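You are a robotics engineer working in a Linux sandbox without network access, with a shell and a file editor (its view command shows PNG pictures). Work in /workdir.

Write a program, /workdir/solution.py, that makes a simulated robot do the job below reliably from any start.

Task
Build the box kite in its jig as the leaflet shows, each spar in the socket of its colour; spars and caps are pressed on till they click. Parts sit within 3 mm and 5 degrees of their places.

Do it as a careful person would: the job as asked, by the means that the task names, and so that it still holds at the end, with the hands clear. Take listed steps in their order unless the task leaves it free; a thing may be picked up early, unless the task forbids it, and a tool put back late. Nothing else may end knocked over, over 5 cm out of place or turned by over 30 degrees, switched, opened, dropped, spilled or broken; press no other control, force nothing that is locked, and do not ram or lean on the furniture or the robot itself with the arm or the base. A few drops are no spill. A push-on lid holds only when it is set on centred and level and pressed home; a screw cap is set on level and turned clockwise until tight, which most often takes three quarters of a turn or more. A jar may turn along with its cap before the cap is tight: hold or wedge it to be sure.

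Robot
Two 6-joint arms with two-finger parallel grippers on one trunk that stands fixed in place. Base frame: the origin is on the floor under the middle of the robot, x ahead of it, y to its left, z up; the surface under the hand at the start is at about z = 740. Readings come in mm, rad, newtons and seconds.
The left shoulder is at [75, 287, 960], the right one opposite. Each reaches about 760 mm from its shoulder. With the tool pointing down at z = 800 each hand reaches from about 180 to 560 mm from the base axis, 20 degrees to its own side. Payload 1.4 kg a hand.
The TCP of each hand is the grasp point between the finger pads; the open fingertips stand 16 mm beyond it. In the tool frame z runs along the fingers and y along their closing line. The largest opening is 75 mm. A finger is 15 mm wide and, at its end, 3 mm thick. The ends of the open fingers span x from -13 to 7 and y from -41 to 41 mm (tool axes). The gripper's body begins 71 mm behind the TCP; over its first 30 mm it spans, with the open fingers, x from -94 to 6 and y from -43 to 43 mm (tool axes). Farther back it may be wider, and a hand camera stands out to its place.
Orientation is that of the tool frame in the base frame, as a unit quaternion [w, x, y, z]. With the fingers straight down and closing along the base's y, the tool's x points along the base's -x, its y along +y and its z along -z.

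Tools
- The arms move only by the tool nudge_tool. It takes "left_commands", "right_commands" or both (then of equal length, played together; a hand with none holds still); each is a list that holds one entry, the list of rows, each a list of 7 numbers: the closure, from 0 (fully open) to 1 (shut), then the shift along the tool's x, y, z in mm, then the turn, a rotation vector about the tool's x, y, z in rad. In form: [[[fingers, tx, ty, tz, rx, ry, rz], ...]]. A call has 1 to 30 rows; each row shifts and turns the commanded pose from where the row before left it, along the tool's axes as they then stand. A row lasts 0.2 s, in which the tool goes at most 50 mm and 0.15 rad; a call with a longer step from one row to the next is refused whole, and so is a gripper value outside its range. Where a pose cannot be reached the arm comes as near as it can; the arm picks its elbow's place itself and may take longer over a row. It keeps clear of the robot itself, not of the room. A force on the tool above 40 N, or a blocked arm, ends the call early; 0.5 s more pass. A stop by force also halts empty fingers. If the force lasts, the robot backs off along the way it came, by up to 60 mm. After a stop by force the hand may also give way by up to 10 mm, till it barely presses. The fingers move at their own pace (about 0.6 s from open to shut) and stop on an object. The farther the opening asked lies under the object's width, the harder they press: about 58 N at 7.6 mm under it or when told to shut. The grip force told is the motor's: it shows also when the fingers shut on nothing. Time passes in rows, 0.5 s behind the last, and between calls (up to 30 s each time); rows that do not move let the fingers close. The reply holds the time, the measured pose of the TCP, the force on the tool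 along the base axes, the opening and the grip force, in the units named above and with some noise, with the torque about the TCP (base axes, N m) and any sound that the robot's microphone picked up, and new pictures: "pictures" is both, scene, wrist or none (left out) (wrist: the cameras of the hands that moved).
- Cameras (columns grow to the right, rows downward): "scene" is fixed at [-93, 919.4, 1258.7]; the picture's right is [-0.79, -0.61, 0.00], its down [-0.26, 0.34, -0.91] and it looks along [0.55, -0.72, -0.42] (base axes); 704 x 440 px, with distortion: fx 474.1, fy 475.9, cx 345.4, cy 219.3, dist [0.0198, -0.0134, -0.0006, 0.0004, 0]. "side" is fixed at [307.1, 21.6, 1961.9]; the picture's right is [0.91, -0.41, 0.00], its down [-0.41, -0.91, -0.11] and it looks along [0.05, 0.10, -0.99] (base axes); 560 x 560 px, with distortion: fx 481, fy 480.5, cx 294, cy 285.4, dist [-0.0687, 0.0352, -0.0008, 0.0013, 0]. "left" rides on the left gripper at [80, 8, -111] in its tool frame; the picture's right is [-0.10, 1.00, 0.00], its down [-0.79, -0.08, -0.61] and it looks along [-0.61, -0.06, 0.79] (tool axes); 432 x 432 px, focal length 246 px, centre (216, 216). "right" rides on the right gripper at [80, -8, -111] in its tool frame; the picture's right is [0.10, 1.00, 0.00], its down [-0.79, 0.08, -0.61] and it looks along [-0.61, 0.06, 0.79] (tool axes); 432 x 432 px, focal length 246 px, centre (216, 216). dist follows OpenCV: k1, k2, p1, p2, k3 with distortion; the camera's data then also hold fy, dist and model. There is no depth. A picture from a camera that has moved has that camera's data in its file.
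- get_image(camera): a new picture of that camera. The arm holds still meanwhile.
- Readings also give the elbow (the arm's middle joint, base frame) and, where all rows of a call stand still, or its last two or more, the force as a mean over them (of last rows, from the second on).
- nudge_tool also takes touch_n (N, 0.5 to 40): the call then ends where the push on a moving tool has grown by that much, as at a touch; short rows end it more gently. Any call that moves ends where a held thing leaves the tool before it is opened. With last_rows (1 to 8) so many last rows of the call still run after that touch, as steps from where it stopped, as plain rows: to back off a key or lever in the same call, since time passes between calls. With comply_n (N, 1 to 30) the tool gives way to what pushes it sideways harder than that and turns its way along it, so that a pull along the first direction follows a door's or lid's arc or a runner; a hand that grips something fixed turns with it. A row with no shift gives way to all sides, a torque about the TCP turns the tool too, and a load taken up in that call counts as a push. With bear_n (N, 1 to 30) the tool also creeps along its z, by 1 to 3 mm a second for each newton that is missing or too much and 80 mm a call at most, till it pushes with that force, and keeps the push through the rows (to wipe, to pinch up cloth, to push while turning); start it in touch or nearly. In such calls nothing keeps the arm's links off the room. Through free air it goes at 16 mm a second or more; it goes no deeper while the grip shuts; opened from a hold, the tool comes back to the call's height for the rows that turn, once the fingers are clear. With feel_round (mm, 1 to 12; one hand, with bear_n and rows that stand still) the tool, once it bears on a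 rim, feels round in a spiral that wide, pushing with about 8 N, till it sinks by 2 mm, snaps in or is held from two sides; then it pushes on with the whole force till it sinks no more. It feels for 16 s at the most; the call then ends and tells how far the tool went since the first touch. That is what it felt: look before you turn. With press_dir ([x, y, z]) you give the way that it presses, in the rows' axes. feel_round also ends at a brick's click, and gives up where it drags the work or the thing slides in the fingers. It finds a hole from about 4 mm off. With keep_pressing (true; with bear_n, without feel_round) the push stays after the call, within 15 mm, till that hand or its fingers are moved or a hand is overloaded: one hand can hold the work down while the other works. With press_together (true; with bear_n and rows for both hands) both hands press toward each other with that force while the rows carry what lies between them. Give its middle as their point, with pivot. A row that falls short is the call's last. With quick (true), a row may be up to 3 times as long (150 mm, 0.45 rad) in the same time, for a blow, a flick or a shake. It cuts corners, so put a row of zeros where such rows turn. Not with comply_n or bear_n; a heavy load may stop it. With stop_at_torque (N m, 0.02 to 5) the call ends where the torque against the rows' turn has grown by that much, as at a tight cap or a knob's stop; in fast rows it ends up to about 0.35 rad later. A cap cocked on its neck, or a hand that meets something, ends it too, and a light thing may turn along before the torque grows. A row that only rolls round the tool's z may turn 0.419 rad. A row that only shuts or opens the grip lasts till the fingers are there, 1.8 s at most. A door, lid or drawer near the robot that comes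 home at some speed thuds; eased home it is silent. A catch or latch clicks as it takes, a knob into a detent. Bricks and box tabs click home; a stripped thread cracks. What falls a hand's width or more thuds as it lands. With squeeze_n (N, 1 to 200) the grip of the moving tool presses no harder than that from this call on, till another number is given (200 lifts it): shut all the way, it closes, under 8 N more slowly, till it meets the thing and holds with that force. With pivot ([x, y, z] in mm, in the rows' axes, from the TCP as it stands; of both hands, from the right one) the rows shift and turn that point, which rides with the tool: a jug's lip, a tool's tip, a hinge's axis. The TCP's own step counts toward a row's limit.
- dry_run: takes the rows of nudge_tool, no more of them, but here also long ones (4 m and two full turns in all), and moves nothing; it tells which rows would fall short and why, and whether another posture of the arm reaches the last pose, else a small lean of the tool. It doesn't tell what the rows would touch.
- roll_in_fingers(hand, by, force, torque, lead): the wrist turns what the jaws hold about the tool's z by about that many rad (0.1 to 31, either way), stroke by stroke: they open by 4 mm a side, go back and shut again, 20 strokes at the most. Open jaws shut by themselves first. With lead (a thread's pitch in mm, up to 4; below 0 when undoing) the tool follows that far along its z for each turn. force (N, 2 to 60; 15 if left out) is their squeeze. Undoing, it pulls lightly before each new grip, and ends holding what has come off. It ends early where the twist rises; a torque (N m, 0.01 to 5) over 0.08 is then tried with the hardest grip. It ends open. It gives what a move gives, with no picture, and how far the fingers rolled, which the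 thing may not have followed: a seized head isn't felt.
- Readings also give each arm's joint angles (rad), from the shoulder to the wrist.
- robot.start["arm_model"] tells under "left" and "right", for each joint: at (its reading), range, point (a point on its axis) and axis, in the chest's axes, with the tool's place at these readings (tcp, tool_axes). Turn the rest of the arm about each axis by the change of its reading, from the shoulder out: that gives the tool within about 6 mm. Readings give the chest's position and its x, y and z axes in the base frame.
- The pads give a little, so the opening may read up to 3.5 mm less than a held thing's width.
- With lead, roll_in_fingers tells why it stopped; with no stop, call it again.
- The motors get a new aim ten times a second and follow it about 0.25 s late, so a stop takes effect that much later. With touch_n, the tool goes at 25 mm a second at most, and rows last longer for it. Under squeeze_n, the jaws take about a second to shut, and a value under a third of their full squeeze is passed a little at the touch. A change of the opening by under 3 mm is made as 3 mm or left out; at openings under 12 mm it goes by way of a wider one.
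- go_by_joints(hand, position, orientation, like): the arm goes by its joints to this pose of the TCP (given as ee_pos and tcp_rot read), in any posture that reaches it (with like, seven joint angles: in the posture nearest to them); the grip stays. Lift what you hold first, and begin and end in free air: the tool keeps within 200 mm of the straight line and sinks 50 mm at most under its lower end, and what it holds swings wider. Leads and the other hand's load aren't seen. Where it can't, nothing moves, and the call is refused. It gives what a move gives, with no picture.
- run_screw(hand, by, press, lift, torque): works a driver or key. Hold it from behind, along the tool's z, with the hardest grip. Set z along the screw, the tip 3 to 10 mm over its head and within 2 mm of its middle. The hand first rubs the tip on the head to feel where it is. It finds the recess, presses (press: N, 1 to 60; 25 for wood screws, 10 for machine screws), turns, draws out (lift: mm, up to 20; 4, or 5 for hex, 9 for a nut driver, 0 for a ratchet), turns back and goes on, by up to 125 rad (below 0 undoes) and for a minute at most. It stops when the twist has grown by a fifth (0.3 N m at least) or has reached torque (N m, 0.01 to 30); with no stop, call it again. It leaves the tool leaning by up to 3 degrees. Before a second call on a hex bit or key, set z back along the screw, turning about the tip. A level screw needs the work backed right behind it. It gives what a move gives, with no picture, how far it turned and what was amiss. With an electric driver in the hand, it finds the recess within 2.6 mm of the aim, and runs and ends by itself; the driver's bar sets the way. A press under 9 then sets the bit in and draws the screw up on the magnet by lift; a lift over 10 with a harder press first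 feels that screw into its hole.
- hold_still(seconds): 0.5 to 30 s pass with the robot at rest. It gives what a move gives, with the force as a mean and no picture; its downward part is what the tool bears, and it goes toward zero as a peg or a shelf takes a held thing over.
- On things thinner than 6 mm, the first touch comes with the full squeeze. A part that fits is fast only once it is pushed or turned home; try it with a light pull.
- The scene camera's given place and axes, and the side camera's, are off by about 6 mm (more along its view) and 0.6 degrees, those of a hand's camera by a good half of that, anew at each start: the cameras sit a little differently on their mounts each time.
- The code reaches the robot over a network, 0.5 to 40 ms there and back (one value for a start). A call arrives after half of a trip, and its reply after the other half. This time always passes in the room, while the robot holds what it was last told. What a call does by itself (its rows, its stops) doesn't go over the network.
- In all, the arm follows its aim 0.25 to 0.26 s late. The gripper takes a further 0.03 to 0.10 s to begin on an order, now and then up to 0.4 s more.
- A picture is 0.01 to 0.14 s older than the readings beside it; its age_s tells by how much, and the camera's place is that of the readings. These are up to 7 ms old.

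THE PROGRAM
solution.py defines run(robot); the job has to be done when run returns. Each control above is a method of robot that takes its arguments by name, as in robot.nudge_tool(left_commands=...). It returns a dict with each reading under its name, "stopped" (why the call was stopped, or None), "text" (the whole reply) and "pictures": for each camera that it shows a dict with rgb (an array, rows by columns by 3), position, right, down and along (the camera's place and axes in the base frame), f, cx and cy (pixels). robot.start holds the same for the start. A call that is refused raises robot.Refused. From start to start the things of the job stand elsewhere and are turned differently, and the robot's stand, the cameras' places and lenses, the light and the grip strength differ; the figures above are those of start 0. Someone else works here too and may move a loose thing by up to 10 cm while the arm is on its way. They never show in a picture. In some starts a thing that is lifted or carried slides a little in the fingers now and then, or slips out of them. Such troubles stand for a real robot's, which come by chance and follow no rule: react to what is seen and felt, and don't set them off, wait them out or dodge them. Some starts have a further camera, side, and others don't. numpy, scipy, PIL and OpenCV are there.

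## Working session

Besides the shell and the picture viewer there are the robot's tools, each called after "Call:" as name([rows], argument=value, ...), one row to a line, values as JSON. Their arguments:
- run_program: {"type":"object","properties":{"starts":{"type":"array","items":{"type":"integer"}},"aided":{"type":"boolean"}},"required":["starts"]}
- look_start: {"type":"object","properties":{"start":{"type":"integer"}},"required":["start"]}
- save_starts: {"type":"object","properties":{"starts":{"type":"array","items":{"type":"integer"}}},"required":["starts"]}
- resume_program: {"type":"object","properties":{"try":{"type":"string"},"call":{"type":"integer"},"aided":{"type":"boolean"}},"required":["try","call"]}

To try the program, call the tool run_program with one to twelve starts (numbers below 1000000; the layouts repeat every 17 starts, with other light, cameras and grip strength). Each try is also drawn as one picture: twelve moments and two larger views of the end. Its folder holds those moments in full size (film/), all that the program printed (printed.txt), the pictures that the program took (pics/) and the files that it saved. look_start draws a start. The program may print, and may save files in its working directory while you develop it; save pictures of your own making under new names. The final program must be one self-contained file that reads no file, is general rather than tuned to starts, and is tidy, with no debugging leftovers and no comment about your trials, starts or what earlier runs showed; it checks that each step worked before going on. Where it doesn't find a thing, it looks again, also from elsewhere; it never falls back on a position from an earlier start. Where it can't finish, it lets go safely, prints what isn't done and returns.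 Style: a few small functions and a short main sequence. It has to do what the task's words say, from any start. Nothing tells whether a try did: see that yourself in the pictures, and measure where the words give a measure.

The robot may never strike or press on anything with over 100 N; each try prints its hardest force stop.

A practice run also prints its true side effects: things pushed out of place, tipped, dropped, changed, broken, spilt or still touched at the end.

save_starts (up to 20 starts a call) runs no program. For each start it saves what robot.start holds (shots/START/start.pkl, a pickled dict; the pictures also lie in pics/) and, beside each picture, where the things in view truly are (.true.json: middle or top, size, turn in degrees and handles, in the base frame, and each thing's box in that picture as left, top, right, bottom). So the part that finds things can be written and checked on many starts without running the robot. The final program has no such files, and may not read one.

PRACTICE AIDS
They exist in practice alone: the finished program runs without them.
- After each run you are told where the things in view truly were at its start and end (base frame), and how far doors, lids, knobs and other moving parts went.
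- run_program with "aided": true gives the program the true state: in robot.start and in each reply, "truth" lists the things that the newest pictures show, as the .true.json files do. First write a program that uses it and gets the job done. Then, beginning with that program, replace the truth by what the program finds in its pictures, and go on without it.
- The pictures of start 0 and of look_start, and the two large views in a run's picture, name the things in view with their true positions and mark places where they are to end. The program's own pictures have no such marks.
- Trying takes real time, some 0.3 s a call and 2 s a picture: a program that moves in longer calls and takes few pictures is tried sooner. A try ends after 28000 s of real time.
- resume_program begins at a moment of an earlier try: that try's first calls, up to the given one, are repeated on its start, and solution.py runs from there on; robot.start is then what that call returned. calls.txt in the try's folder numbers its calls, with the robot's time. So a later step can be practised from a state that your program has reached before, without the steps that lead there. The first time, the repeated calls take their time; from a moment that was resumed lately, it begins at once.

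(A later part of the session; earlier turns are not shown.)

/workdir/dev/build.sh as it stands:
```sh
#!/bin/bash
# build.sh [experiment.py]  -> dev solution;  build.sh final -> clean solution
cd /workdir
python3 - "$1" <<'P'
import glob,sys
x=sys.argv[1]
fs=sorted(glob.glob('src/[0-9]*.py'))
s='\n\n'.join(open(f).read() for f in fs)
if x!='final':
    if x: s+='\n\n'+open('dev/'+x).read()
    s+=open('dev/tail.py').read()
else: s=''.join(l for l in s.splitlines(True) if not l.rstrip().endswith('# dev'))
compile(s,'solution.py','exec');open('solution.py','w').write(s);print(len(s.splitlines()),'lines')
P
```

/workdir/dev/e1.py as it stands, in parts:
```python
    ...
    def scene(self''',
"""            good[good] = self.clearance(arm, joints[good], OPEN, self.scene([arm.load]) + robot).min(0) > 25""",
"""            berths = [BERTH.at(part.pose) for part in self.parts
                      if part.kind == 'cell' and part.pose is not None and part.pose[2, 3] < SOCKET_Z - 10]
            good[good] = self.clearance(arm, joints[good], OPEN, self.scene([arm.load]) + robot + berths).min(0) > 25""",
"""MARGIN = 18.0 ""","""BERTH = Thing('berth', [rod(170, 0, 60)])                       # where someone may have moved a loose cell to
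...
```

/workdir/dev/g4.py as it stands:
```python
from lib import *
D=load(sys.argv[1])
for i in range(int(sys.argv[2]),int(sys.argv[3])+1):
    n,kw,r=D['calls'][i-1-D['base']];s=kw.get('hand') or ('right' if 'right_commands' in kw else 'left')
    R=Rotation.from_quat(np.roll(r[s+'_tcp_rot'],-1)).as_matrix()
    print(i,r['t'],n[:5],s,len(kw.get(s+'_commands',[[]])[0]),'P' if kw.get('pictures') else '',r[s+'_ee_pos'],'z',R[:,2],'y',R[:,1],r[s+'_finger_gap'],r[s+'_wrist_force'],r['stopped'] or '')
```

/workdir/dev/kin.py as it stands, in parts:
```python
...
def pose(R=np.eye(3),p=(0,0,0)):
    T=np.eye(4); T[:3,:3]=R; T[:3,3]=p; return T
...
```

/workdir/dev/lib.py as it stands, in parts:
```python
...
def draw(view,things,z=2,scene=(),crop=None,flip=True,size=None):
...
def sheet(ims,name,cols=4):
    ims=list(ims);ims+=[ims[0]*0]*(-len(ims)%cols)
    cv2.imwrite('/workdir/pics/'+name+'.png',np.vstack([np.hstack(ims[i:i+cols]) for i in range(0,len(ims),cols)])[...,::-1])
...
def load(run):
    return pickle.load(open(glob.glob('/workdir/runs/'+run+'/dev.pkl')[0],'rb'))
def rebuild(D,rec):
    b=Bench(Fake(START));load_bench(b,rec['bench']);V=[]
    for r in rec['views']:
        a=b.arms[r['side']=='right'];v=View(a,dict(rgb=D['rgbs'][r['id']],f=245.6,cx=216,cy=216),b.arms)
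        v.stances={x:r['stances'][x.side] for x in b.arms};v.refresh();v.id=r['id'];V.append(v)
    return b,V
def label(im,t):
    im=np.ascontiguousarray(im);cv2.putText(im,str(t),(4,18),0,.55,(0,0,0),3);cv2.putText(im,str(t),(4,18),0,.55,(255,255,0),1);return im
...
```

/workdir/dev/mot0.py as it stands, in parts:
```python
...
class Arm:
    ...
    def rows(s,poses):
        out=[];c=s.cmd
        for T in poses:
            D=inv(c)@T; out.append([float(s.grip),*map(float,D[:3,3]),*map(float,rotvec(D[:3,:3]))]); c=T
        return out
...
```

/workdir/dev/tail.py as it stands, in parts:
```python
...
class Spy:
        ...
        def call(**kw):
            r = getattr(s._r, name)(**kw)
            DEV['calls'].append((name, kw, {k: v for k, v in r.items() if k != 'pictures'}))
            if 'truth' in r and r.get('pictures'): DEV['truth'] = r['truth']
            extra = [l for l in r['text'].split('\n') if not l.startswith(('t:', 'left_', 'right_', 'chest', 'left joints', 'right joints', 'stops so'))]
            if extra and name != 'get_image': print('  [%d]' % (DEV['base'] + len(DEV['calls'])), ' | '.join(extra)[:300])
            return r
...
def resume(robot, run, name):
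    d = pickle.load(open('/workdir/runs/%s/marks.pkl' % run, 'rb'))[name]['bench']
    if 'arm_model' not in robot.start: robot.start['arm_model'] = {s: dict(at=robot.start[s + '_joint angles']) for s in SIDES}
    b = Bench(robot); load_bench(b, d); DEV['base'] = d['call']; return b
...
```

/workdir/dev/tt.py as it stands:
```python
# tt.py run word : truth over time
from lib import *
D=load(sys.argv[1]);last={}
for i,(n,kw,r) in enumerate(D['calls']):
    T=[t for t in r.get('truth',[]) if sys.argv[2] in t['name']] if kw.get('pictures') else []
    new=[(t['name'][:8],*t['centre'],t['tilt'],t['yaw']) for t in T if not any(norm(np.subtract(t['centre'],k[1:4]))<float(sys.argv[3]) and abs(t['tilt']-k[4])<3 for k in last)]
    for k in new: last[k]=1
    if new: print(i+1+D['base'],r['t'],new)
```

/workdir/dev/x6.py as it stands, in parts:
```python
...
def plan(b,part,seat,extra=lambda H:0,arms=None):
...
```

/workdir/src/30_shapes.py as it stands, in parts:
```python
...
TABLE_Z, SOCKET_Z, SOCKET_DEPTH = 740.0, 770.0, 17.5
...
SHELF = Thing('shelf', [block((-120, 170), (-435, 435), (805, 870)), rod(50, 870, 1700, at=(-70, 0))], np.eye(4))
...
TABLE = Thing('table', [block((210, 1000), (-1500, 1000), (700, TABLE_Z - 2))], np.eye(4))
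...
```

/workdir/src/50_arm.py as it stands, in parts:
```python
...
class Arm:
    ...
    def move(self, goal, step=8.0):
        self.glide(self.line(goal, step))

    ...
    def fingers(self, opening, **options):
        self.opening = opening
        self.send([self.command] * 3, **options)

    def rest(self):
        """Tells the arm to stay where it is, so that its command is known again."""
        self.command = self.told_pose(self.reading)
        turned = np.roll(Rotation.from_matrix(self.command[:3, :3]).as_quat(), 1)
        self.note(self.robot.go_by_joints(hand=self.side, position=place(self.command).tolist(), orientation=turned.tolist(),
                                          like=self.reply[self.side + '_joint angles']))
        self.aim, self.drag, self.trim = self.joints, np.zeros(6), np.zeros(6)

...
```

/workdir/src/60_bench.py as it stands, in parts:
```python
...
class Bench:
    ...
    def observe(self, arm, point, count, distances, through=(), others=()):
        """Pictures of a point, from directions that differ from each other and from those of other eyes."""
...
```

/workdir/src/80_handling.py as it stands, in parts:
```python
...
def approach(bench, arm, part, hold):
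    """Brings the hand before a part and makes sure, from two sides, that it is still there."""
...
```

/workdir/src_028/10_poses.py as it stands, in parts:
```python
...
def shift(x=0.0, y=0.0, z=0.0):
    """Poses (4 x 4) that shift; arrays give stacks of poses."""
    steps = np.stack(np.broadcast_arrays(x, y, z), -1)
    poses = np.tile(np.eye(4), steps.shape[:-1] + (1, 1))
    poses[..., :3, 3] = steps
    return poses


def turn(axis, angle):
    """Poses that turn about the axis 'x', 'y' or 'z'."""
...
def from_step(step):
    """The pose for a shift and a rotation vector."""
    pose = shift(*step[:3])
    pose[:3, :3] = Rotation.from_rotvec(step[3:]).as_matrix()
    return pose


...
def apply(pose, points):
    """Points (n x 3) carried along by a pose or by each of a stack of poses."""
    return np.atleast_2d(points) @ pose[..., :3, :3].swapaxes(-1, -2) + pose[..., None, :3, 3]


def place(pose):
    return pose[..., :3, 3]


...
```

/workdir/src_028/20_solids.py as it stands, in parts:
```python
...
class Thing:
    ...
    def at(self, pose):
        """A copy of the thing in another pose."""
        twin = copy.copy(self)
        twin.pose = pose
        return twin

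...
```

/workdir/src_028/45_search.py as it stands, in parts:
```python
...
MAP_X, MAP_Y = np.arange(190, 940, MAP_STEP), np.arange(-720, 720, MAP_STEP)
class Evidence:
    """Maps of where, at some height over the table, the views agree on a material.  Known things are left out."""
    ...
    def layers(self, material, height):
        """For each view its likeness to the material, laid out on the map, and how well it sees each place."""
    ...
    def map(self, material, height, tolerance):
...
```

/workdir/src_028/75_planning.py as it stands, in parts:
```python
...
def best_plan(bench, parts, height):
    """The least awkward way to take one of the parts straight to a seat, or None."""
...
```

```bash
cd /workdir/runs; for s in 9 10; do echo == $s; grep -v "find\|clear\|^cal" 029_start$s/log.txt | cut -c1-215 | grep -v "no place" | sed -n '/MARK cross/,/Traceback/p' | grep -v "MARK\|confirm\|snap" | sed 's/  */ /g'; done
```

```text
== 9
cap right -2.54 [ 314. -341. 749.] [ 65. -65. 227.5] [-8. -1. 14.] 70.0
 relook [ 0.5 0.2 -0.8] [ 1.4 3. -0.2] 0.84 70 [ 0.4 0.2 -0.8] 0.86 36
 at [-2.1 -1.7 1.5 0.2 -0.1 -0.1] gap 14.4 [-2.5 -1.8 0.7 0.4 -0.1 -0. ] lifted 14.4
 sight 3 grip [ 0.2 0.7 0.3 0. -0.4 -0.1] 0.73 51 kite [-0. -0.1 0.4 -0.1 0. 0.5] 0.5 1359 rel [ 2.3 -0.4 15.9 0.2 -0.2 -0.7] true ([487.0, -49.0, 1036.0], 1, -126.0)
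1.0 in [ -0.2 0.6 -11.3]
 push 12 True [-1.5 0.2 -5.1] [0.7, 0.0, 13.5] 14.4
relocate cap right 0.97 [ 402. -263. 748.]
 relook [ 0.6 0.1 -0.4] [-0.6 0.8 1.4] 0.8 68 [ 0.5 0.3 -0.5] 0.83 32
 at [-2.2 1.3 2.2 -0.2 0.2 -0. ] gap 14.4 [-0.6 0.7 2.5 -0.2 0.4 -0.1] lifted 14.4
 better 122 0.57 0.37
 inspect 3 [ 400.3 -249.1 748.2] [ 90. -88.] ([403.0, -251.0, 748.0], 87, 92.0)
cap right -1.98 [ 400. -249. 748.] [ 65. 65. 227.5] [-9. 0. 13.] 80.0
 relook [ 0.1 -0.4 -0.2] [-0.9 0.6 -1.6] 0.77 68 [ 0.2 -0.4 -0.2] 0.78 34
 at [-1.1 5.2 0.2 -0.7 -0.2 -0.2] gap 15.2 [-1.3 5.9 -0. -0.8 -0.3 -0.2] lifted 14.8
 sight 3 grip [ 0.7 -0. -0.6 0. -2.3 -0.1] 0.7 44 kite [ 0.1 -0.4 0.8 -0. 0. 0.2] 0.54 1520 rel [ 0.2 3.3 11.2 -1. -1.9 -0. ] true ([486.0, 83.0, 1031.0], 3, 176.0)
2.5 3.2 1.7 1.0 in [ 0.4 -0.2 -6.7]
 push 18 True [-1.7 2.2 -6. ] [0.6, -3.4, 14.9] 14.8
relocate cap right 1.95 [ 596. -363. 748.]
 relook [0.8 0. 0.6] [ 1.6 -3.9 -1.9] 0.86 70 [ 0.9 -0.1 0.7] 0.86 36
 at [ 0.4 -0.1 0.4 -0.1 0. -0.2] gap 20.4 [ 0.5 -0. 0.4 -0. 0. 0.1] lifted 20.4
 better 108 0.67 0.36
 inspect 3 [ 358.2 -340.7 748.5] [ 94. -29.] ([361.0, -343.0, 748.0], 90, 62.0)
cap right -0.4 [ 358. -341. 749.] [-65. 65. 227.5] [-9. 0. 11.] 90.0
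 relook [-0.5 0.4 -0.1] [-1.1 -3.4 -0.7] 0.82 70 [-0.5 0.3 -0. ] 0.78 34
 at [-0.4 -0.1 1. 0. 0.2 -0.1] gap 14.8 [-0.4 -0.1 1.1 0. 0.2 -0.1] lifted 14.8
 sight 3 grip [-0.7 0. 0.4 0. 0.1 -0.5] 0.73 48 kite [-0.1 -1.2 -0.1 -0. 0.1 0.1] 0.63 1569 rel [ 2.2 -0.8 18.3 -0.6 0.5 -0.2] true ([357.0, 79.0, 1038.0], 1, 177.0)
1.4 1.7 1.2 3.0 0.5 in [-0.7 0.5 -8.1]
 push 15 True [-2.8 1.1 -4.8] [1.5, 1.2, 14.9] 14.4
relocate cap right 2.19 [ 582. -112. 748.]
 relook [-0.5 0.3 -0.1] [10. 1.7 2.6] 0.67 70 [-0.5 0.5 0.1] 0.67 34
 at [ 7.8 7.6 4.9 -1. 1.2 0.3] gap 0.0 [ 8.6 8.3 4.8 -1.2 1.4 0.1] lifted 0.0
trouble: the cap is not in the hand
relocate cap right 1.93 [ 561. -183. 748.]
 relook [ 0.1 -1.7 -0.1] [-1.7 -6.7 -1.7] 0.58 68 trouble: the cap lies otherwise than it seemed
cap right -1.89 [ 562. -181. 746.] [-65. -65. 227.5] [-3. 0. 19.] 20.0
 relook [ 0.9 -0.3 -0.5] [0.6 3. 2.6] 0.39 41 trouble: the cap lies otherwise than it seemed
relocate cap right 2.03 [ 562. -184. 747.]
 relook [-0.8 -0.4 0.7] [-2.8 -2.8 0.9] 0.64 68 trouble: the cap lies otherwise than it seemed
cap right -1.67 [ 562. -181. 746.] [-65. -65. 227.5] [-3. 1. 19.] 20.0
 relook [ 1.3 -0.4 0.5] [2.8 8.1 3.7] 0.59 37 [ 1.3 -0.5 0.4] 0.49 16
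 at [ 0.7 0.6 2. -0. 0. 0.2] gap 20.4 [ 0.8 0.6 2. -0. 0. 0.2] lifted 20.4
 sight 3 grip [ 0.6 1.8 -5.6 -0.5 -0.8 0.1] 0.47 47 kite [ 0.2 -0.7 0.1 -0. 0. 0.5] 0.63 1827 rel [-1.9 2. 26.6 -0.1 -1.5 -0.6] true ([354.0, -53.0, 1043.0], 91, 41.0)
1.3 1.4 0.4 in [ 0.1 -1. -0.1]
 push 4 False [-0.2 -1. 11.4] [-1.8, -0.3, 5.0] 20.4
 sight 3 grip [-1.8 1. -0.3 -0.1 -3. 0. ] 0.31 43 kite [-0.4 -0.5 -0.2 -0.1 0. 0.4] 0.62 1861 rel [ 2.8 0.1 15.6 -0.8 -2.4 -0.2] true ([356.0, -52.0, 1031.0], 91, 41.0)
 sight 3 grip [-2.4 0.8 0.2 -0.1 -0.9 0. ] 0.22 44 kite [-0.5 -0.9 0. 0. 0. 0.3] 0.6 1382 rel [ 2.2 1. 16.7 -0.1 -0.5 -0.3] true ([355.0, -52.0, 1032.0], 91, 41.0)
 sight 3 grip [-4. 0.6 1.2 -0.2 -0.2 0. ] 0.32 52 kite [-0.4 -0.5 -0.2 -0.1 0.2 0.3] 0.63 1426 rel [ 4.9 -0.6 20.9 -0.1 -1.1 -0.4] true ([356.0, -51.0, 1037.0], 91, 41.0)
trouble: the cap does not go on
Traceback (most recent call last):
== 10
cap right -3.16 [ 406. -168. 755.] [ 65. -65. 227.5] [-9. 0. 13.] 80.0
 relook [1.6 0.6 0.2] [-2.2 0.5 0.6] 0.89 68 [1.6 0.6 0.3] 0.91 34
 at [ 1.1 -0.4 0.4 0. 0.5 0.2] gap 14.7 [-0. -0.4 -0.1 0.2 0.2 0.2] lifted 14.7
 sight 3 grip [ 1. -0.2 -1.1 0. -2. -0. ] 0.73 60 kite [-1.6 -1.2 -0. -0. 0.1 -0. ] 0.51 1129 rel [-0.1 1.4 18.4 0.6 -1.7 0. ] true ([585.0, -2.0, 1038.0], 1, -95.0)
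1.4 1.4 1.7 0.9 in [ 0.3 1. -11. ]
 push 15 True [-0.2 0.7 -7.2] [0.0, -0.6, 15.9] 14.5
relocate cap right 0.45 [ 349. -190. 750.]
 relook [ 0.1 -0. -0.8] [ 0.4 -0.8 -0.8] 0.94 68 [ 0.3 -0.2 -0.8] 0.89 36
 at [-0.6 0.3 -0.2 -0.1 0.1 0.2] gap 14.7 [-1.5 -0.9 -2.6 0.3 -0.2 0.2] lifted 14.7
 better 241 0.9 0.36
 [639] heard: thud
cap left -4.14 [192. 537. 748.] [ 65. 65. 227.5] [-8. 5. 11.] 90.0
 relook [ 0.5 -13.3 -0.2] [ 5.2 4.7 -1.5] 0.05 68 [ 0.6 -13.2 -0.1] 0.08 34
trouble: the cap is no longer in its place
relocate cap left 0.75 [379. 1. 749.]
 relook [-1. 0.3 -0.1] [ 0.3 -1.8 0.8] 0.89 66 [-1.3 0.5 -0.1] 0.79 34
 at [ 3.2 -2.4 4.5 0.3 0.7 -0.1] gap 14.7 [ 2.7 -1.8 2.1 0.1 0.5 -0.1] lifted 14.7
 better 1497 0.6 0.43
 inspect 3 [349.9 -35.5 749.2] [ 92. 142.] ([349.0, -37.0, 748.0], 90, -128.0)
cap right -2.59 [350. -36. 749.] [-65. 65. 227.5] [-8. 0. 16.] 60.0
 relook [-0.1 -1.1 -0.1] [ 0.3 -2. -0.2] 0.82 70 [-0.1 -1.1 -0.1] 0.89 36
 at [-2. -0.6 0.2 -0.2 -0.6 0.3] gap 14.7 [-2.8 0.4 -0.7 -0.3 -0.4 0. ] lifted 14.7
 sight 3 grip [-0.4 -0.6 0.7 0.1 -1. -0.1] 0.75 38 kite [ 0.7 -1.2 0.6 -0. 0.1 -0.2] 0.58 2224 rel [-3.1 1.8 7.6 -0.6 -0.3 0.6] true ([453.0, 131.0, 1028.0], 1, 178.0)
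1.9 1.3 1.0 in [-0.9 0.9 -9. ]
 push 21 True [ -5.9 -0.3 -10.3] [1.7, 1.7, 17.9] 14.7
relocate cap right 3.21 [ 726. -285. 749.]
 relook [ 1.3 1.7 -1. ] [6.3 7.5 0.1] 0.84 68 [ 1.2 1.6 -1. ] 0.71 36
 at [ 8.5 -2.1 -0.2 0.1 0.7 -0.2] gap 21.6 [ 8.4 -2. -0.7 0. 0.6 -0.2] lifted 21.6
 better 393 1.34 0.36
 [1088] heard: thud
Traceback (most recent call last):
```

```bash
cd /workdir/dev; python g4.py 029_start10 635 641; python g4.py 029_start10 1084 1090; echo; python g4.py 029_start9 784 794;  python tt.py 029_start10 "end cap" 5 | cut -c1-200; grep -n "STOP\|stopped" ../runs/029_start{9,11,12,16,20}/log.txt | cut -c1-330
```

```text
635 1821.5 nudge right 8  [346.3, -190.0, 782.4] z [ 0.02  0.03 -1.  ] y [-0.97  0.26 -0.02] 14.7 [-0.6, 0.1, -2.1] 
636 1828.4 nudge right 27  [277.2, -29.6, 1073.7] z [ 0.17  0.53 -0.83] y [0.24 0.79 0.56] 14.7 [0.8, -1.0, -1.9] 
637 1832.8 nudge right 19  [291.8, 0.9, 777.6] z [-0.25  0.41 -0.88] y [0.84 0.53 0.01] 14.7 [0.2, 0.5, 1.5] 
638 1836.1 nudge right 14  [286.6, 4.3, 756.4] z [-0.25  0.41 -0.88] y [0.84 0.54 0.01] 14.7 [-0.6, -1.5, 2.6] 
639 1837.2 nudge right 3  [283.9, 3.7, 755.6] z [-0.26  0.41 -0.88] y [0.84 0.54 0.01] 18.9 [-1.3, -0.9, 1.6] 
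640 1838.6 nudge right 3  [284.3, 3.9, 755.7] z [-0.26  0.41 -0.88] y [0.84 0.54 0.01] 22.9 [-1.1, -0.9, 1.3] 
641 1839.9 nudge right 3  [279.2, 1.0, 755.5] z [-0.27  0.4  -0.87] y [ 0.84  0.54 -0.01] 37.8 [-2.0, -1.6, 1.8] 
1084 3054.4 nudge right 2  [324.8, -256.6, 1117.1] z [ 0.51 -0.02 -0.86] y [-0.36  0.9  -0.23] 21.6 [2.2, -0.3, 2.6] 
1085 3058.7 nudge right 19  [233.9, 35.5, 1028.4] z [ 0.14  0.31 -0.94] y [-0.89  0.46  0.02] 21.6 [-0.3, -1.7, -1.2] 
1086 3062.7 nudge right 17  [289.5, 100.4, 789.5] z [ 0.38 -0.06 -0.92] y [-0.88  0.3  -0.38] 21.6 [-2.0, -4.6, 0.3] 
1087 3066.2 nudge right 15  [293.7, 101.8, 768.9] z [ 0.38 -0.06 -0.92] y [-0.88  0.3  -0.38] 21.6 [-0.1, -1.2, 1.3] 
1088 3067.3 nudge right 3  [292.9, 101.1, 766.4] z [ 0.37 -0.06 -0.93] y [-0.88  0.3  -0.37] 25.6 [-1.3, -3.5, 0.9] 
1089 3068.7 nudge right 3  [293.0, 101.1, 766.4] z [ 0.37 -0.06 -0.93] y [-0.88  0.3  -0.37] 29.6 [-0.9, -2.2, 0.4] 
1090 3069.8 nudge right 3  [293.0, 101.1, 766.4] z [ 0.37 -0.06 -0.93] y [-0.88  0.3  -0.37] 37.6 [-1.6, -2.6, 0.7] 

784 2273.9 nudge right 15  [501.7, -139.8, 869.6] z [ 0.59 -0.06 -0.81] y [0.18 0.98 0.06] 37.7 [0.3, 0.0, 1.7] 
785 2274.6 nudge right 1 P [501.7, -139.8, 869.6] z [ 0.59 -0.06 -0.81] y [0.18 0.98 0.06] 37.7 [0.1, -1.0, 1.2] 
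786 2280.4 nudge right 26  [579.6, -119.9, 807.7] z [ 0.26  0.17 -0.95] y [-0.95  0.22 -0.22] 37.7 [-6.6, -2.2, 1.0] 
787 2281.1 nudge right 1 P [579.6, -119.9, 807.7] z [ 0.26  0.17 -0.95] y [-0.95  0.22 -0.22] 37.7 [-6.5, -2.1, 1.1] 
788 2286.9 nudge right 25  [585.0, -105.5, 786.3] z [ 0.33  0.1  -0.94] y [-0.89  0.37 -0.27] 37.7 [-3.0, -1.2, 0.6] 
789 2290.3 nudge right 14  [594.6, -109.0, 769.6] z [ 0.34  0.11 -0.94] y [-0.88  0.38 -0.27] 37.7 [-3.6, -1.1, 1.4] 
790 2291.6 nudge right 3  [595.4, -108.3, 770.0] z [ 0.34  0.11 -0.93] y [-0.88  0.39 -0.28] 0.0 [-0.3, 0.2, 1.4] 
791 2293.9 nudge right 9  [597.1, -108.5, 790.7] z [ 0.33  0.11 -0.94] y [-0.88  0.39 -0.27] 0.0 [2.8, 1.0, -1.6] 
792 2300.5 nudge right 30  [278.2, -512.1, 1106.5] z [ 0.36 -0.37 -0.85] y [ 0.59  0.8  -0.1 ] 0.0 [2.5, -2.0, 1.9] 
793 2302.8 nudge right 9  [223.4, -506.9, 1115.7] z [ 0.32 -0.43 -0.84] y [ 0.74  0.67 -0.06] 0.0 [2.0, -0.6, 2.3] 
794 2305.9 nudge left 13  [312.6, 469.8, 1045.6] z [ 0.13  0.15 -0.98] y [-0.41  0.91  0.08] 75.1 [-3.2, -1.6, -2.9] 
5 12.0 [('end cap', 404.0, -169.0, 756.0, 83, 175.0), ('end cap', 379.0, 1.0, 749.0, 123, 89.0), ('end cap', 722.0, -280.0, 749.0, 123, 115.0), ('end cap', 348.0, -191.0, 749.0, 123, -105.0)]
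226 650.8 [('end cap', 725.0, -288.0, 748.0, 90, 17.0)]
597 1726.6 [('end cap', 585.0, -2.0, 1038.0, 1, -95.0)]
624 1787.5 [('end cap', 586.0, -1.0, 1008.0, 0, -94.0)]
644 1846.5 [('end cap', 171.0, -67.0, 54.0, 90, 129.0)]
1020 2860.5 [('end cap', 349.0, -37.0, 748.0, 90, -128.0)]
1042 2936.4 [('end cap', 453.0, 131.0, 1028.0, 1, 178.0)]
1068 2997.3 [('end cap', 455.0, 130.0, 1008.0, 0, 177.0)]
1093 3076.0 [('end cap', 437.0, -27.0, 8.0, 87, -56.0)]
../runs/029_start9/log.txt:83:STOP None
../runs/029_start9/log.txt:84:trouble: the left arm was stopped
../runs/029_start11/log.txt:111:  [536] stopped in row 8 (left hand): the held thing left the tool; the commanded pose is now the measured one
../runs/029_start11/log.txt:112:STOP stopped in row 8 (left hand): the held thing left the tool; the commanded pose is now the measured one
../runs/029_start11/log.txt:113:trouble: the left arm was stopped
../runs/029_start12/log.txt:68:STOP None
../runs/029_start12/log.txt:69:trouble: the left arm was stopped
../runs/029_start16/log.txt:143:STOP None
../runs/029_start16/log.txt:144:trouble: the left arm was stopped
../runs/029_start20/log.txt:62:STOP None
../runs/029_start20/log.txt:63:trouble: the right arm was stopped
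```

```bash
cd /workdir/dev; cat > g7.py <<'E'
from lib import *
ims=[]
for s in (10,23,4,16,15,7):
    D=load('029_start%d'%s);b,V=rebuild(D,D['marks']['cal2']);V=V[:20]
    E=Evidence(V,b.scene([TABLE]));likes,weights=map(np.array,zip(*E.layers('table',TABLE_Z)));m=(likes*weights).sum(0)/(weights.sum(0)+.3)
    ch=[]
    for c in range(3):
        E.pictures[c]=[np.float32(v.rgb[...,c]) for v in V];l,w=map(np.array,zip(*E.layers(c,TABLE_Z)));ch.append((l*w).sum(0)/(w.sum(0)+1e-3))
    im=np.dstack(ch);im[b.furniture['clutter'].heights>TABLE_Z+15,2]=255;g=np.dstack([m*255]*3)
    k=int((b.jig.pose[0,3]-220-MAP_X[0])/3);g[k,::4]=(255,0,0)
    ims+=[label(np.uint8(im[::-1,::-1]),s),np.uint8(g[::-1,::-1])]
sheet(ims,'c1',4)
E
python g7.py
```

```text
(no output)
```

View /workdir/pics/c1.png

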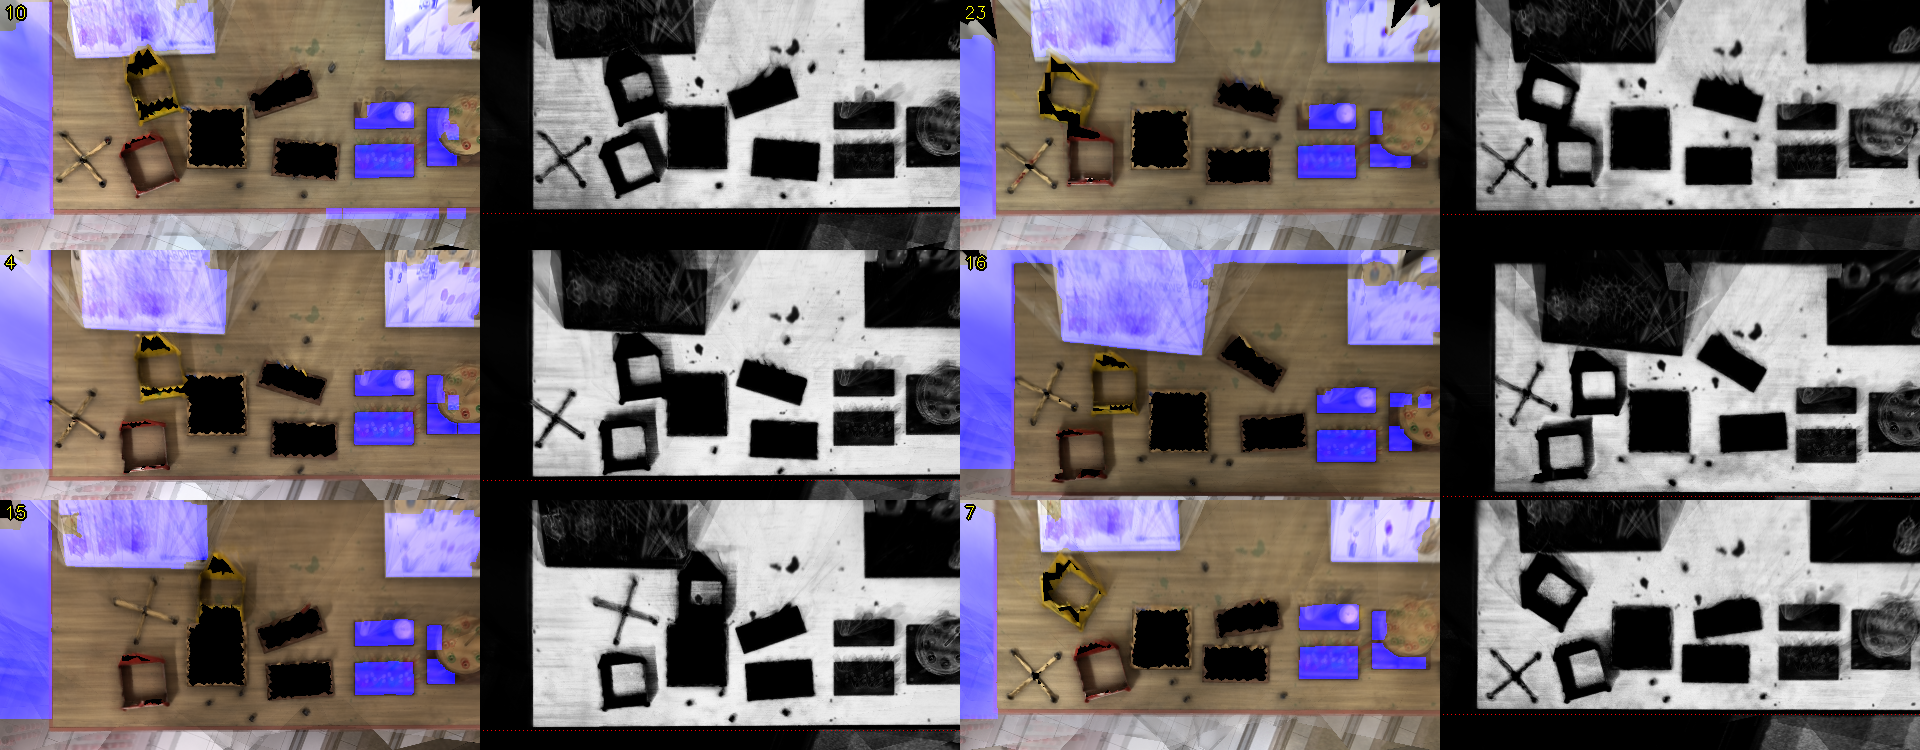

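```bash
cd /workdir/runs; for s in 9 12 16 20; do grep -B3 -A1 "STOP" 029_start$s/log.txt | cut -c1-330; done; sed -n '108,150p' 029_start11/log.txt | grep -v "MARK\|confirm\|snap" | cut -c1-220 | sed 's/  */ /g' | head -14; grep -B16 -A3 "does not go" 029_start11/log.txt | cut -c1-220 | sed 's/  */ /g'
```

```text
MARK tube 6 call 422 wall 1144 cpu 106
tube left -3.13 [ 349. -126.  780.] [65. 65. 75.] [-7.  4. 53.] 70.0
  [432] left hand out of reach, approached as far as the arm can: row 2 (row 2: the arm would meet the robot's body; short by 5.0 mm and 0.017 rad)
STOP None
trouble: the left arm was stopped
  relook [ 0.7 -0.5 -0.5] [ 0.   0.2 -0.7] 0.66 130 [ 0.6 -0.5 -1.1] 0.83 55
  at [-0.7 -0.7  2.   0.3  0.1  0.5] gap 12.7 [ 0.3  0.7  1.6 -0.1  0.4  0.5] lifted 12.7
  [306] left hand out of reach, approached as far as the arm can: row 14 (row 14: the arm would meet the other arm; short by 5.0 mm and 0.017 rad)
STOP None
trouble: the left arm was stopped
  relook [-0.5  0.3  0.6] [ 1.2  1.4 -0.2] 0.59 66 [-0.7  0.4  0.6] 0.4 34
trouble: the cap is no longer in its place
  [847] left hand out of reach, approached as far as the arm can: row 2 (row 2: joint 4 at its end (1 is at the shoulder); short by 4.0 mm and 0.017 rad)
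STOP None
trouble: the left arm was stopped
  sight 3 grip [ 0.5 -0.7 -3.2  0.1  9.2  0.3] 0.48 416 kite [-0.6  0.8 -0.3 -0.   0.2 -0.1] 0.77 1191 rel [-28.1  -5.2  20.7  -1.    7.9  -0.2] true ([343.0, 2.0, 918.0], 10, -67.0)
7.3 8.1 8.6 7.0 6.3 8.9   in [ 3.1 -3.  11.1]
  [299] right hand out of reach, approached as far as the arm can: row 1 (row 1: the arm would meet the other arm; short by 3.0 mm and 0.017 rad)
STOP None
trouble: the right arm was stopped
cross left -3.48 [420. 468. 747.] [ 0. 0. 210.] [-24. 24. 16.] 30.0
 relook [-0.9 -0.3 1.5] [ 0. 0. -0.] 0.79 698 [-1.1 -0.4 1.6] 0.79 355
 at [-4.8 1.9 3.6 0. -0.7 0.2] gap 9.0 [-3.7 1.4 3.3 0.3 -0.4 0.2] lifted 9.0
 [536] stopped in row 8 (left hand): the held thing left the tool; the commanded pose is now the measured one
STOP stopped in row 8 (left hand): the held thing left the tool; the commanded pose is now the measured one
trouble: the left arm was stopped
 find cross 1 [(0.78, [421, 474, 747])]
cross left -3.47 [421. 474. 747.] [ 0. 0. 210.] [-24. 24. 16.] 30.0
 relook [-1.2 -0.2 1.6] [ 0. -0. -0.1] 0.78 678 [-1. -0.1 1.5] 0.78 355
 at [-0. -0.1 1. -0.1 -0.1 0.3] gap 9.0 [ 2. -1. 0. 0.3 0.2 0.1] lifted 9.0
 sight 3 grip [-1.2 -0.6 0.8 -0.2 -0.1 -0.2] 0.59 909 kite [ 0.7 -1.1 0.8 -0.1 -0.1 -0.1] 0.56 1478 rel [-0.7 0.7 14.4 0.3 0.6 0.4] true ([469.0, 65.0, 1033.0], 1, 0.0)
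0.7 in [ -0.5 -0.1 -19.3]
 down 0.0 [ 0.5 -0.8 -0. ]
cap left -3.24 [323. 32. 748.] [ 65. 65. 227.5] [-8. 0. 14.] 70.0
MARK cap 13 call 680 wall 2081 cpu 119
cap right -1.4 [ 454. -215. 755.] [-65. 65. 227.5] [-9. 2. 11.] 90.0
 relook [-1. 2.2 1. ] [ 1.9 5.7 -0.7] 0.77 68 [-0.8 2.3 1.1] 0.67 34
 at [ 0.9 2.5 2.2 -0.4 0.1 0. ] gap 13.9 [ 0. 1.2 0.7 -0.4 0. -0.1] lifted 13.9
 sight 3 grip [ 1.6 -1. -1. 0. 1.1 -0.3] 0.57 38 kite [-0.4 -0.9 -0.1 -0.1 0.2 0.2] 0.56 1720 rel [-1.7 -0.4 17.7 0.1 1.2 -0.3] true ([405.0, 129.0, 1035.0], 179, -168.0)
0.4 in [0.3 1.6 1.2]
 push 4 False [ 0.4 2. 11.9] [-0.3, -1.1, 6.8] 13.9
 sight 3 grip [-0.3 -0.5 1.1 0. 1.4 -0.3] 0.57 45 kite [-0.2 -0.5 -0.1 -0.1 0.1 0.1] 0.57 1545 rel [ 0.4 -0.4 14.7 -0.4 1.9 -0. ] true ([406.0, 130.0, 1032.0], 180, -168.0)
0.0 in [0.7 1.1 1.4]
 push 4 False [ 0.6 1.9 12.1] [0.0, 0.0, 7.1] 13.9
 sight 3 grip [-0.8 0.6 0.6 -0. 1.3 0.2] 0.57 46 kite [ 0.3 0.6 -0. -0.1 0.1 0. ] 0.54 1477 rel [-1. -0.6 17. -0.1 1.6 0.2] true ([405.0, 130.0, 1034.0], 178, -168.0)
0.3 in [0.3 0.8 1.8]
 push 4 False [-0.2 1.4 12.5] [-0.5, 0.3, 7.6] 13.9
 sight 3 grip [ 0.3 -0.1 -1.1 -0. 0.9 -0.1] 0.53 45 kite [ 0.6 0.2 -0.1 -0. 0.1 -0.3] 0.55 1517 rel [-1.2 -1.3 14.8 0.1 0.8 0.1] true ([405.0, 130.0, 1032.0], 177, -168.0)
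0.7 in [0.4 0.9 1.3]
 push 4 False [-0.3 1.6 12.4] [-1.1, -1.4, 5.4] 13.9
trouble: the cap does not go on
 better 537 0.69 0.36
 find cap 1 [(0.82, [372, -278, 749])]
 inspect 3 [ 372.1 -277.7 749.3] [ 91. -106.] ([373.0, -279.0, 748.0], 87, 74.0)
```

```bash
cd /workdir/dev; cat > vc.py <<'E'
# vc.py crop run:call[:who] ... : sheet of the last fit at these calls
from lib import *
w=int(sys.argv[1]);ims=[]
for a in sys.argv[2:]:
    run,call,*who=a.split(':');D=load(run)
    f=[f for f in D['fits'] if f['bench']['call']==int(call) and (not who or f['who']==who[0])][0 if who else -1];b,V=rebuild(D,f)
    def get(k): return b.parts[k] if isinstance(k,int) else next(t for t in [b.jig,TABLE,SHELF,*b.parts,*b.furniture.values()] if t.name==k)
    T=[get(d[0]).at(o[0]) for d,o in zip(f['doubts'],f['out']) if d[0]!='kite'];sc=[t for t in b.scene() if t.name not in [x.name for x in T]]+T
    for v in V[:3]: ims.append(label(draw(v,T,scene=sc,size=400,crop=None if w==432 else (apply(T[0].pose,(0,0,min(30,T[0].high[2]/2)))[0],w)),'%s %s %.2f'%(a[4:],v.arm.side,f['out'][0][1])))
sheet(ims[:12],'c1',min(4,len(ims)))
E
python vc.py 100 029_start16:679:refine 029_start9:287:refine 029_start9:339:refine 029_start4:380:refine 029_start13:614:refine 029_start9:841:refine
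```

```text
(no output)
```

View /workdir/pics/c1.png

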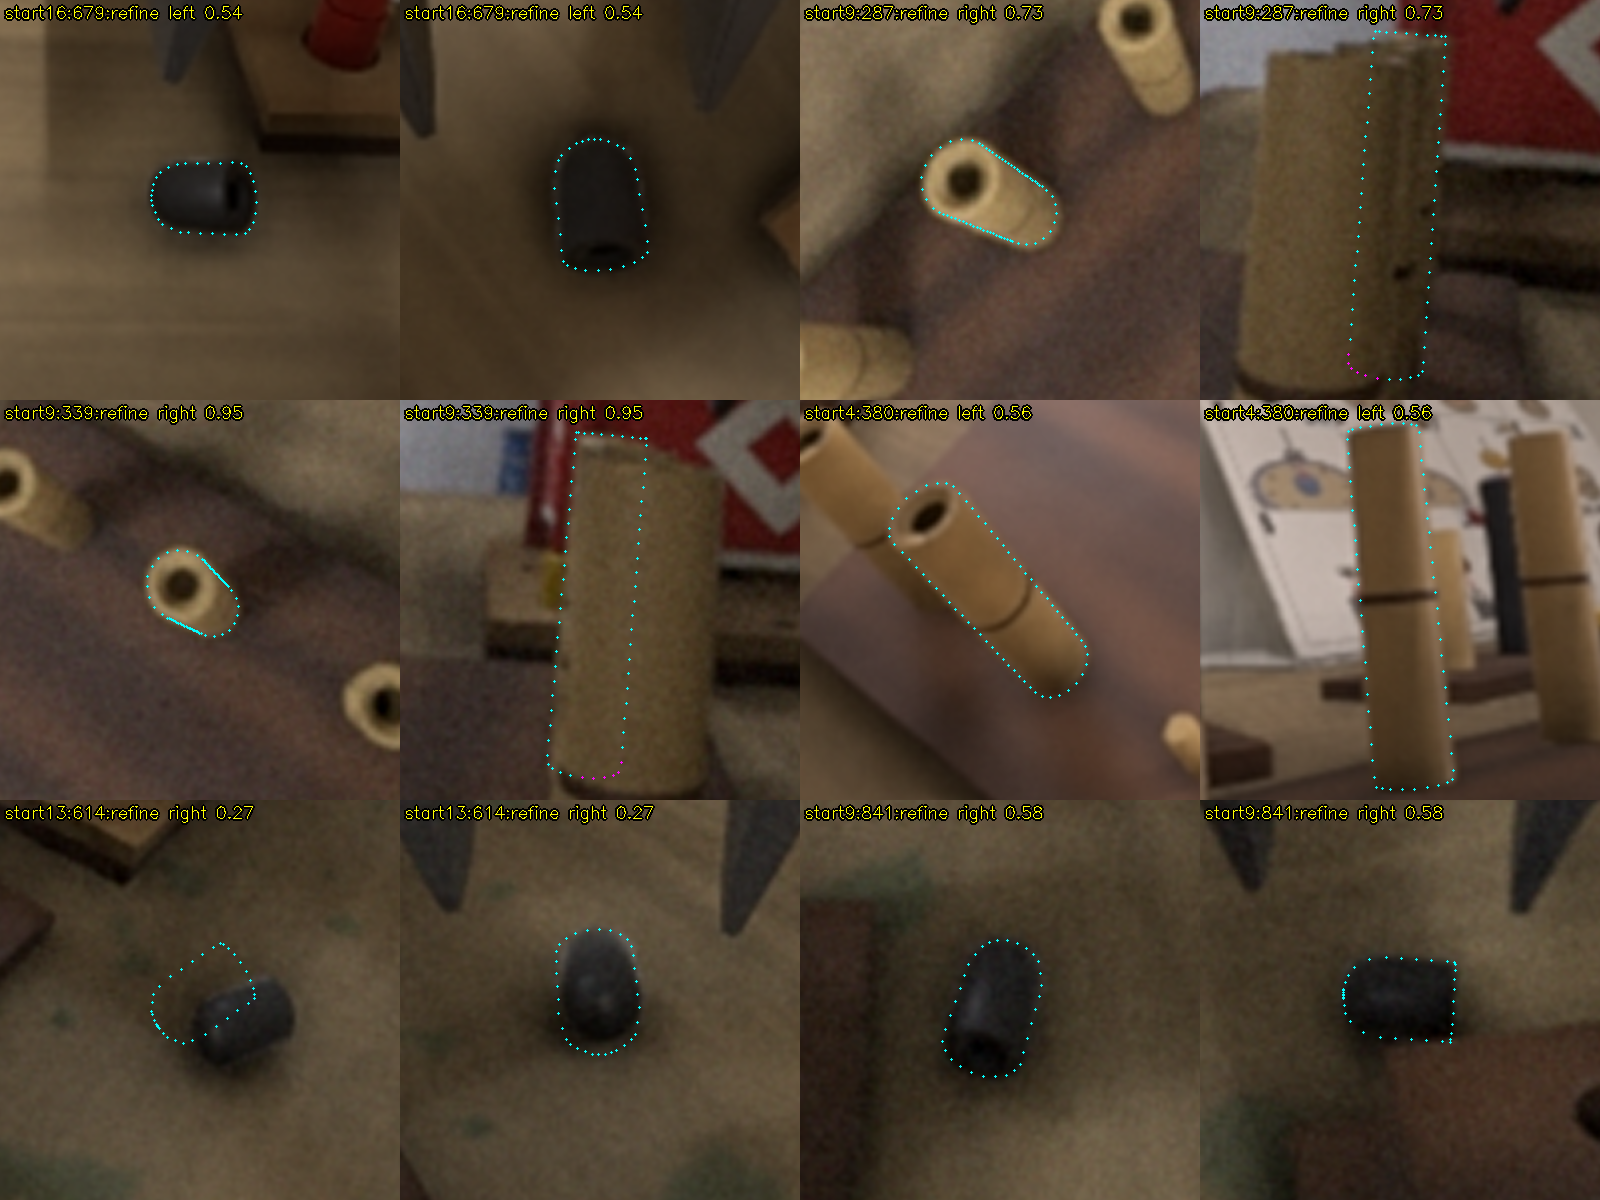

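```bash
cd /workdir/dev; cat > x10.py <<'E'
def run(robot):
    bench=resume(robot,'029_start14','cal2')
    for a in bench.arms: a.rest()
    arm=bench.arms[1];left=bench.arms[0]
    def show(tag):
        T=robot.get_image(camera='left')['truth']+robot.get_image(camera='scene')['truth']
        g=lambda w:next(((t['centre'],t['tilt'],t['yaw']) for t in T if w in t['name']),None)
        print(tag,'rack',g('spar st'),'spar',g(part.colour+' long'),'tool',(place(arm.tool)-place(t0)).round(1))
    for k in (1,3):
        part=bench.parts[k];plan=best_plan(bench,[part],-SOCKET_DEPTH);hold=plan.hold
        approach(bench,arm,part,hold);t0=part.pose@hold
        bench.observe(left,place(bench.furniture['rack'].pose)+(0,0,70),1,(250,450),bench.parts);show('before')
        for back in (20,0): arm.move(part.pose@hold@shift(z=-back),2.5)
        arm.fingers(0);show('shut');g=arm.tool;in_hand=inv(g)@part.pose
        if k==1:
            for z in (15,30,45): arm.move(shift(z=z)@g,4);show('plain %d'%z)
            arm.move(g,4);show('down')
        mid=place(part.pose@shift(z=24));up=shift(*mid)@from_step([0,0,0,*np.cross(part.pose[:3,2],(0,0,1))])@shift(*-mid)@g
        for name,d in ([('up',np.eye(4))] if k==1 else [('up',np.eye(4)),('y2',turn('y',.035)),('y-2',turn('y',-.035)),('x2',turn('x',.035)),('x-2',turn('x',-.035)),('x4',turn('x',.07)),('x-4',turn('x',-.07)),('y4',turn('y',.07))]):
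            a=shift(*mid)@d@shift(*-mid)@up
            arm.move(a,2);arm.move(shift(z=30)@a,4);show(name);arm.move(a,4)
        if k==3:
            for name,d in (('dx-8',shift(-8)),('dx8',shift(8)),('dy8',shift(y=8))):
                arm.move(up,2);arm.move(d@shift(z=30)@up,4);show(name)
        arm.move(up,3);arm.fingers(30);arm.move(t0@shift(z=-45),5);show('end')
E
./build.sh x10.py
```

```text
1557 lines
```

Call:
resume_program(try="029_start14", call=89, aided=true)

```text
start 14: the program ran to its end; ended at 489 s after 117 calls; force stops 0; side effects: none; picture: runs/030_start14/film.png
truly, at the start (base frame, mm): spacer tube middle [469.0, -39.0, 778.0], turned -89.0 degrees; spacer tube middle [469.0, -83.0, 778.0], turned -89.0 degrees; spacer tube middle [470.0, -127.0, 778.0], turned -89.0 degrees; spacer tube middle [470.0, -171.0, 778.0], turned -89.0 degrees; red sail cell middle [420.0, 318.0, 777.0], turned 29.0 degrees; yellow sail cell middle [615.0, 320.0, 777.0], turned -99.0 degrees; head cross middle [482.0, 521.0, 748.0], turned -93.0 degrees; red long spar middle [660.0, -98.0, 876.0], turned -94.0 degrees; end cap middle [683.0, 187.0, 749.0], turned -54.0 degrees; yellow long spar middle [653.0, -186.0, 876.0], turned -94.0 degrees; end cap middle [574.0, -26.0, 748.0], turned -87.0 degrees; green long spar middle [663.0, -54.0, 876.0], turned -94.0 degrees; end cap middle [458.0, -243.0, 749.0], turned -28.0 degrees; blue long spar middle [656.0, -142.0, 876.0], turned -94.0 degrees; end cap middle [342.0, -131.0, 748.0], turned -169.0 degrees; red rung middle [426.0, -448.0, 782.0], turned -90.0 degrees
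truly, at the end (base frame, mm): spacer tube middle [469.0, -39.0, 778.0], turned -89.0 degrees; spacer tube middle [469.0, -83.0, 778.0], turned -89.0 degrees; spacer tube middle [470.0, -127.0, 778.0], turned -89.0 degrees; spacer tube middle [470.0, -171.0, 778.0], turned -89.0 degrees; red sail cell middle [420.0, 318.0, 777.0], turned 29.0 degrees; yellow sail cell middle [615.0, 320.0, 777.0], turned -99.0 degrees; head cross middle [482.0, 521.0, 748.0], turned -93.0 degrees; red long spar middle [687.0, -111.0, 876.0], turned -108.0 degrees; end cap middle [683.0, 187.0, 749.0], turned -54.0 degrees; yellow long spar middle [631.0, -187.0, 876.0], turned -98.0 degrees; end cap middle [574.0, -26.0, 748.0], turned -87.0 degrees; green long spar middle [710.0, -73.0, 876.0], turned -115.0 degrees; end cap middle [458.0, -243.0, 749.0], turned -28.0 degrees; blue long spar middle [663.0, -147.0, 876.0], turned -107.0 degrees; end cap middle [342.0, -131.0, 748.0], turned -169.0 degrees; spar stand middle [670.0, -128.0, 768.0], turned -122.0 degrees
 unseated ['red spar', 'blue spar', 'green spar', 'yellow spar', 'red cell', 'yellow cell', 'cross', 'tube', 'tube', 'tube', 'tube', 'cap', 'cap', 'cap', 'cap']
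```

```bash
cd /workdir/runs; cut -c1-200 030_start14/log.txt | sed 's/\.0//g; s/  */ /g'
```

```text
 relook [-0.4 0.1 1.6] [-0.1 0.5 0.6] 0.8 420 [-0.4 -0.4 1.7] 0.88 207
before rack ([654, -119, 768], 0, -94) spar ([656, -142, 876], 2, -94) tool [-42.1 7.4 14.8]
shut rack ([654, -119, 768], 0, -94) spar ([656, -142, 876], 2, -94) tool [-1.4 -0.1 -0.2]
plain 15 rack ([653, -119, 768], 0, -95) spar ([656, -142, 887], 2, -93) tool [-1.3 0. 11. ]
plain 30 rack ([653, -119, 768], 0, -95) spar ([656, -142, 901], 2, -91) tool [-1.1 -0.6 25.5]
plain 45 rack ([653, -120, 768], 0, -95) spar ([656, -143, 919], 2, -89) tool [-1.5 -1.2 42.9]
down rack ([653, -120, 768], 0, -95) spar ([656, -142, 877], 2, -88) tool [-1.5 0. 0.9]
up rack ([653, -120, 768], 0, -95) spar ([653, -142, 905], 0, -88) tool [-5.8 0.1 28.5]
end rack ([653, -120, 768], 0, -95) spar ([656, -145, 876], 2, -88) tool [-41.4 5.9 15.6]
 relook [-1.4 1. 1.2] [-0.4 0.3 0.7] 0.79 385 [-1. 0.6 1.8] 0.79 202
before rack ([653, -120, 768], 0, -95) spar ([653, -185, 876], 2, -95) tool [-32.3 -1.6 27.2]
shut rack ([653, -120, 768], 0, -95) spar ([653, -185, 877], 2, -95) tool [-0.4 0.5 -1.4]
up rack ([653, -120, 768], 0, -95) spar ([648, -185, 905], 0, -95) tool [-6.8 -0. 28. ]
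y2 rack ([653, -120, 768], 0, -95) spar ([652, -185, 907], 2, -96) tool [-0.8 -0.4 28.7]
y-2 rack ([653, -120, 768], 0, -95) spar ([644, -185, 906], 2, -97) tool [-12.9 0.4 28.3]
x2 rack ([653, -119, 768], 0, -95) spar ([649, -189, 907], 2, -98) tool [-5.8 -6.5 29.4]
x-2 rack ([653, -120, 768], 0, -95) spar ([649, -181, 907], 2, -98) tool [-6.4 6.2 29. ]
x4 rack ([646, -125, 770], 1, -101) spar ([639, -196, 894], 4, -99) tool [-12.6 -14. 16.8]
x-4 rack ([675, -127, 770], 1, -122) spar ([643, -174, 901], 4, -99) tool [-10.4 15.6 23.3]
y4 rack ([674, -121, 774], 4, -123) spar ([653, -178, 896], 8, -99) tool [ 6.9 5.3 18.3]
dx-8 rack ([672, -126, 768], 0, -122) spar ([643, -183, 908], 2, -100) tool [-9.9 0.9 30. ]
dx8 rack ([673, -127, 771], 2, -121) spar ([649, -182, 894], 5, -99) tool [-1.1 2.9 15.8]
dy8 rack ([668, -125, 771], 2, -124) spar ([641, -179, 894], 4, -101) tool [-9.4 6.2 16.6]
end rack ([670, -128, 768], 0, -122) spar ([631, -187, 876], 2, -98) tool [-36.7 -2.9 20.3]
MARK end call 206 wall 179 cpu 5
```

```bash
cd /workdir/dev; cat > g8.py <<'E'
from lib import *
for run in sorted(glob.glob('/workdir/runs/%s_start*'%sys.argv[1])):
    D=load(run.split('/')[-1]);C=D['calls'];out=[]
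    for i in range(3,len(C)-1):
        n,kw,r=C[i]
        if n!='nudge_tool': continue
        s='right' if 'right_commands' in kw else 'left';rows=kw[s+'_commands'][0]
        if rows[0][0]==1 and len(rows)==3 and C[i-1][2][s+'_finger_gap']-r[s+'_finger_gap']>8:
            out.append('%.0f:%.0f'%(r[s+'_finger_gap'],C[i+1][2][s+'_ee_pos'][2]-r[s+'_ee_pos'][2]))
    print(run[-7:],*out)
E
python g8.py 029
```

```text
start10 5:60 5:63 5:61 5:63 1:26 13:26 12:31 13:34 13:27 1:19 9:29 15:23 15:24 15:19 15:23 22:20
start11 5:59 5:60 5:61 5:59 1:27 12:22 12:34 13:20 12:30 1:22 9:31 9:29 14:26 14:19 14:21 14:25 20:25 14:25
start12 5:59 5:60 5:59 5:60 1:29 13:24 12:27 13:29 13:28 12:30 1:25 9:26 15:25 15:22 15:24 15:24
start13 4:61 5:61 4:62 4:60 1:27 12:29 12:29 13:26 13:17 1:28 9:31 15:24 14:28 14:24 15:25
start14 5:40 5:59 2:58
start15 5:60 5:60 5:61 5:61 1:26 12:28 13:30 12:27 13:24
start16 5:62 5:61 5:62 5:61 1:31 12:30 12:29 13:26 13:18 1:27 9:29
start20 5:60 5:60 5:61 5:44
start23 15:17
_start4 5:61 5:60 5:63 5:60 1:28 13:30 12:28 12:24 12:28 1:26 9:29 15:24 14:24 15:21 15:25 15:21 14:24
_start7 5:59 5:61 5:59 5:60 1:27 12:20 12:24 12:21 12:26 1:22 9:34 14:24 14:25 15:22 14:24
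_start9 4:62 4:61 4:61 4:61 1:30 13:31 13:26 12:30 12:25 1:28 9:28 14:26 14:27 15:27 20:25 15:24 0:21 20:22
```

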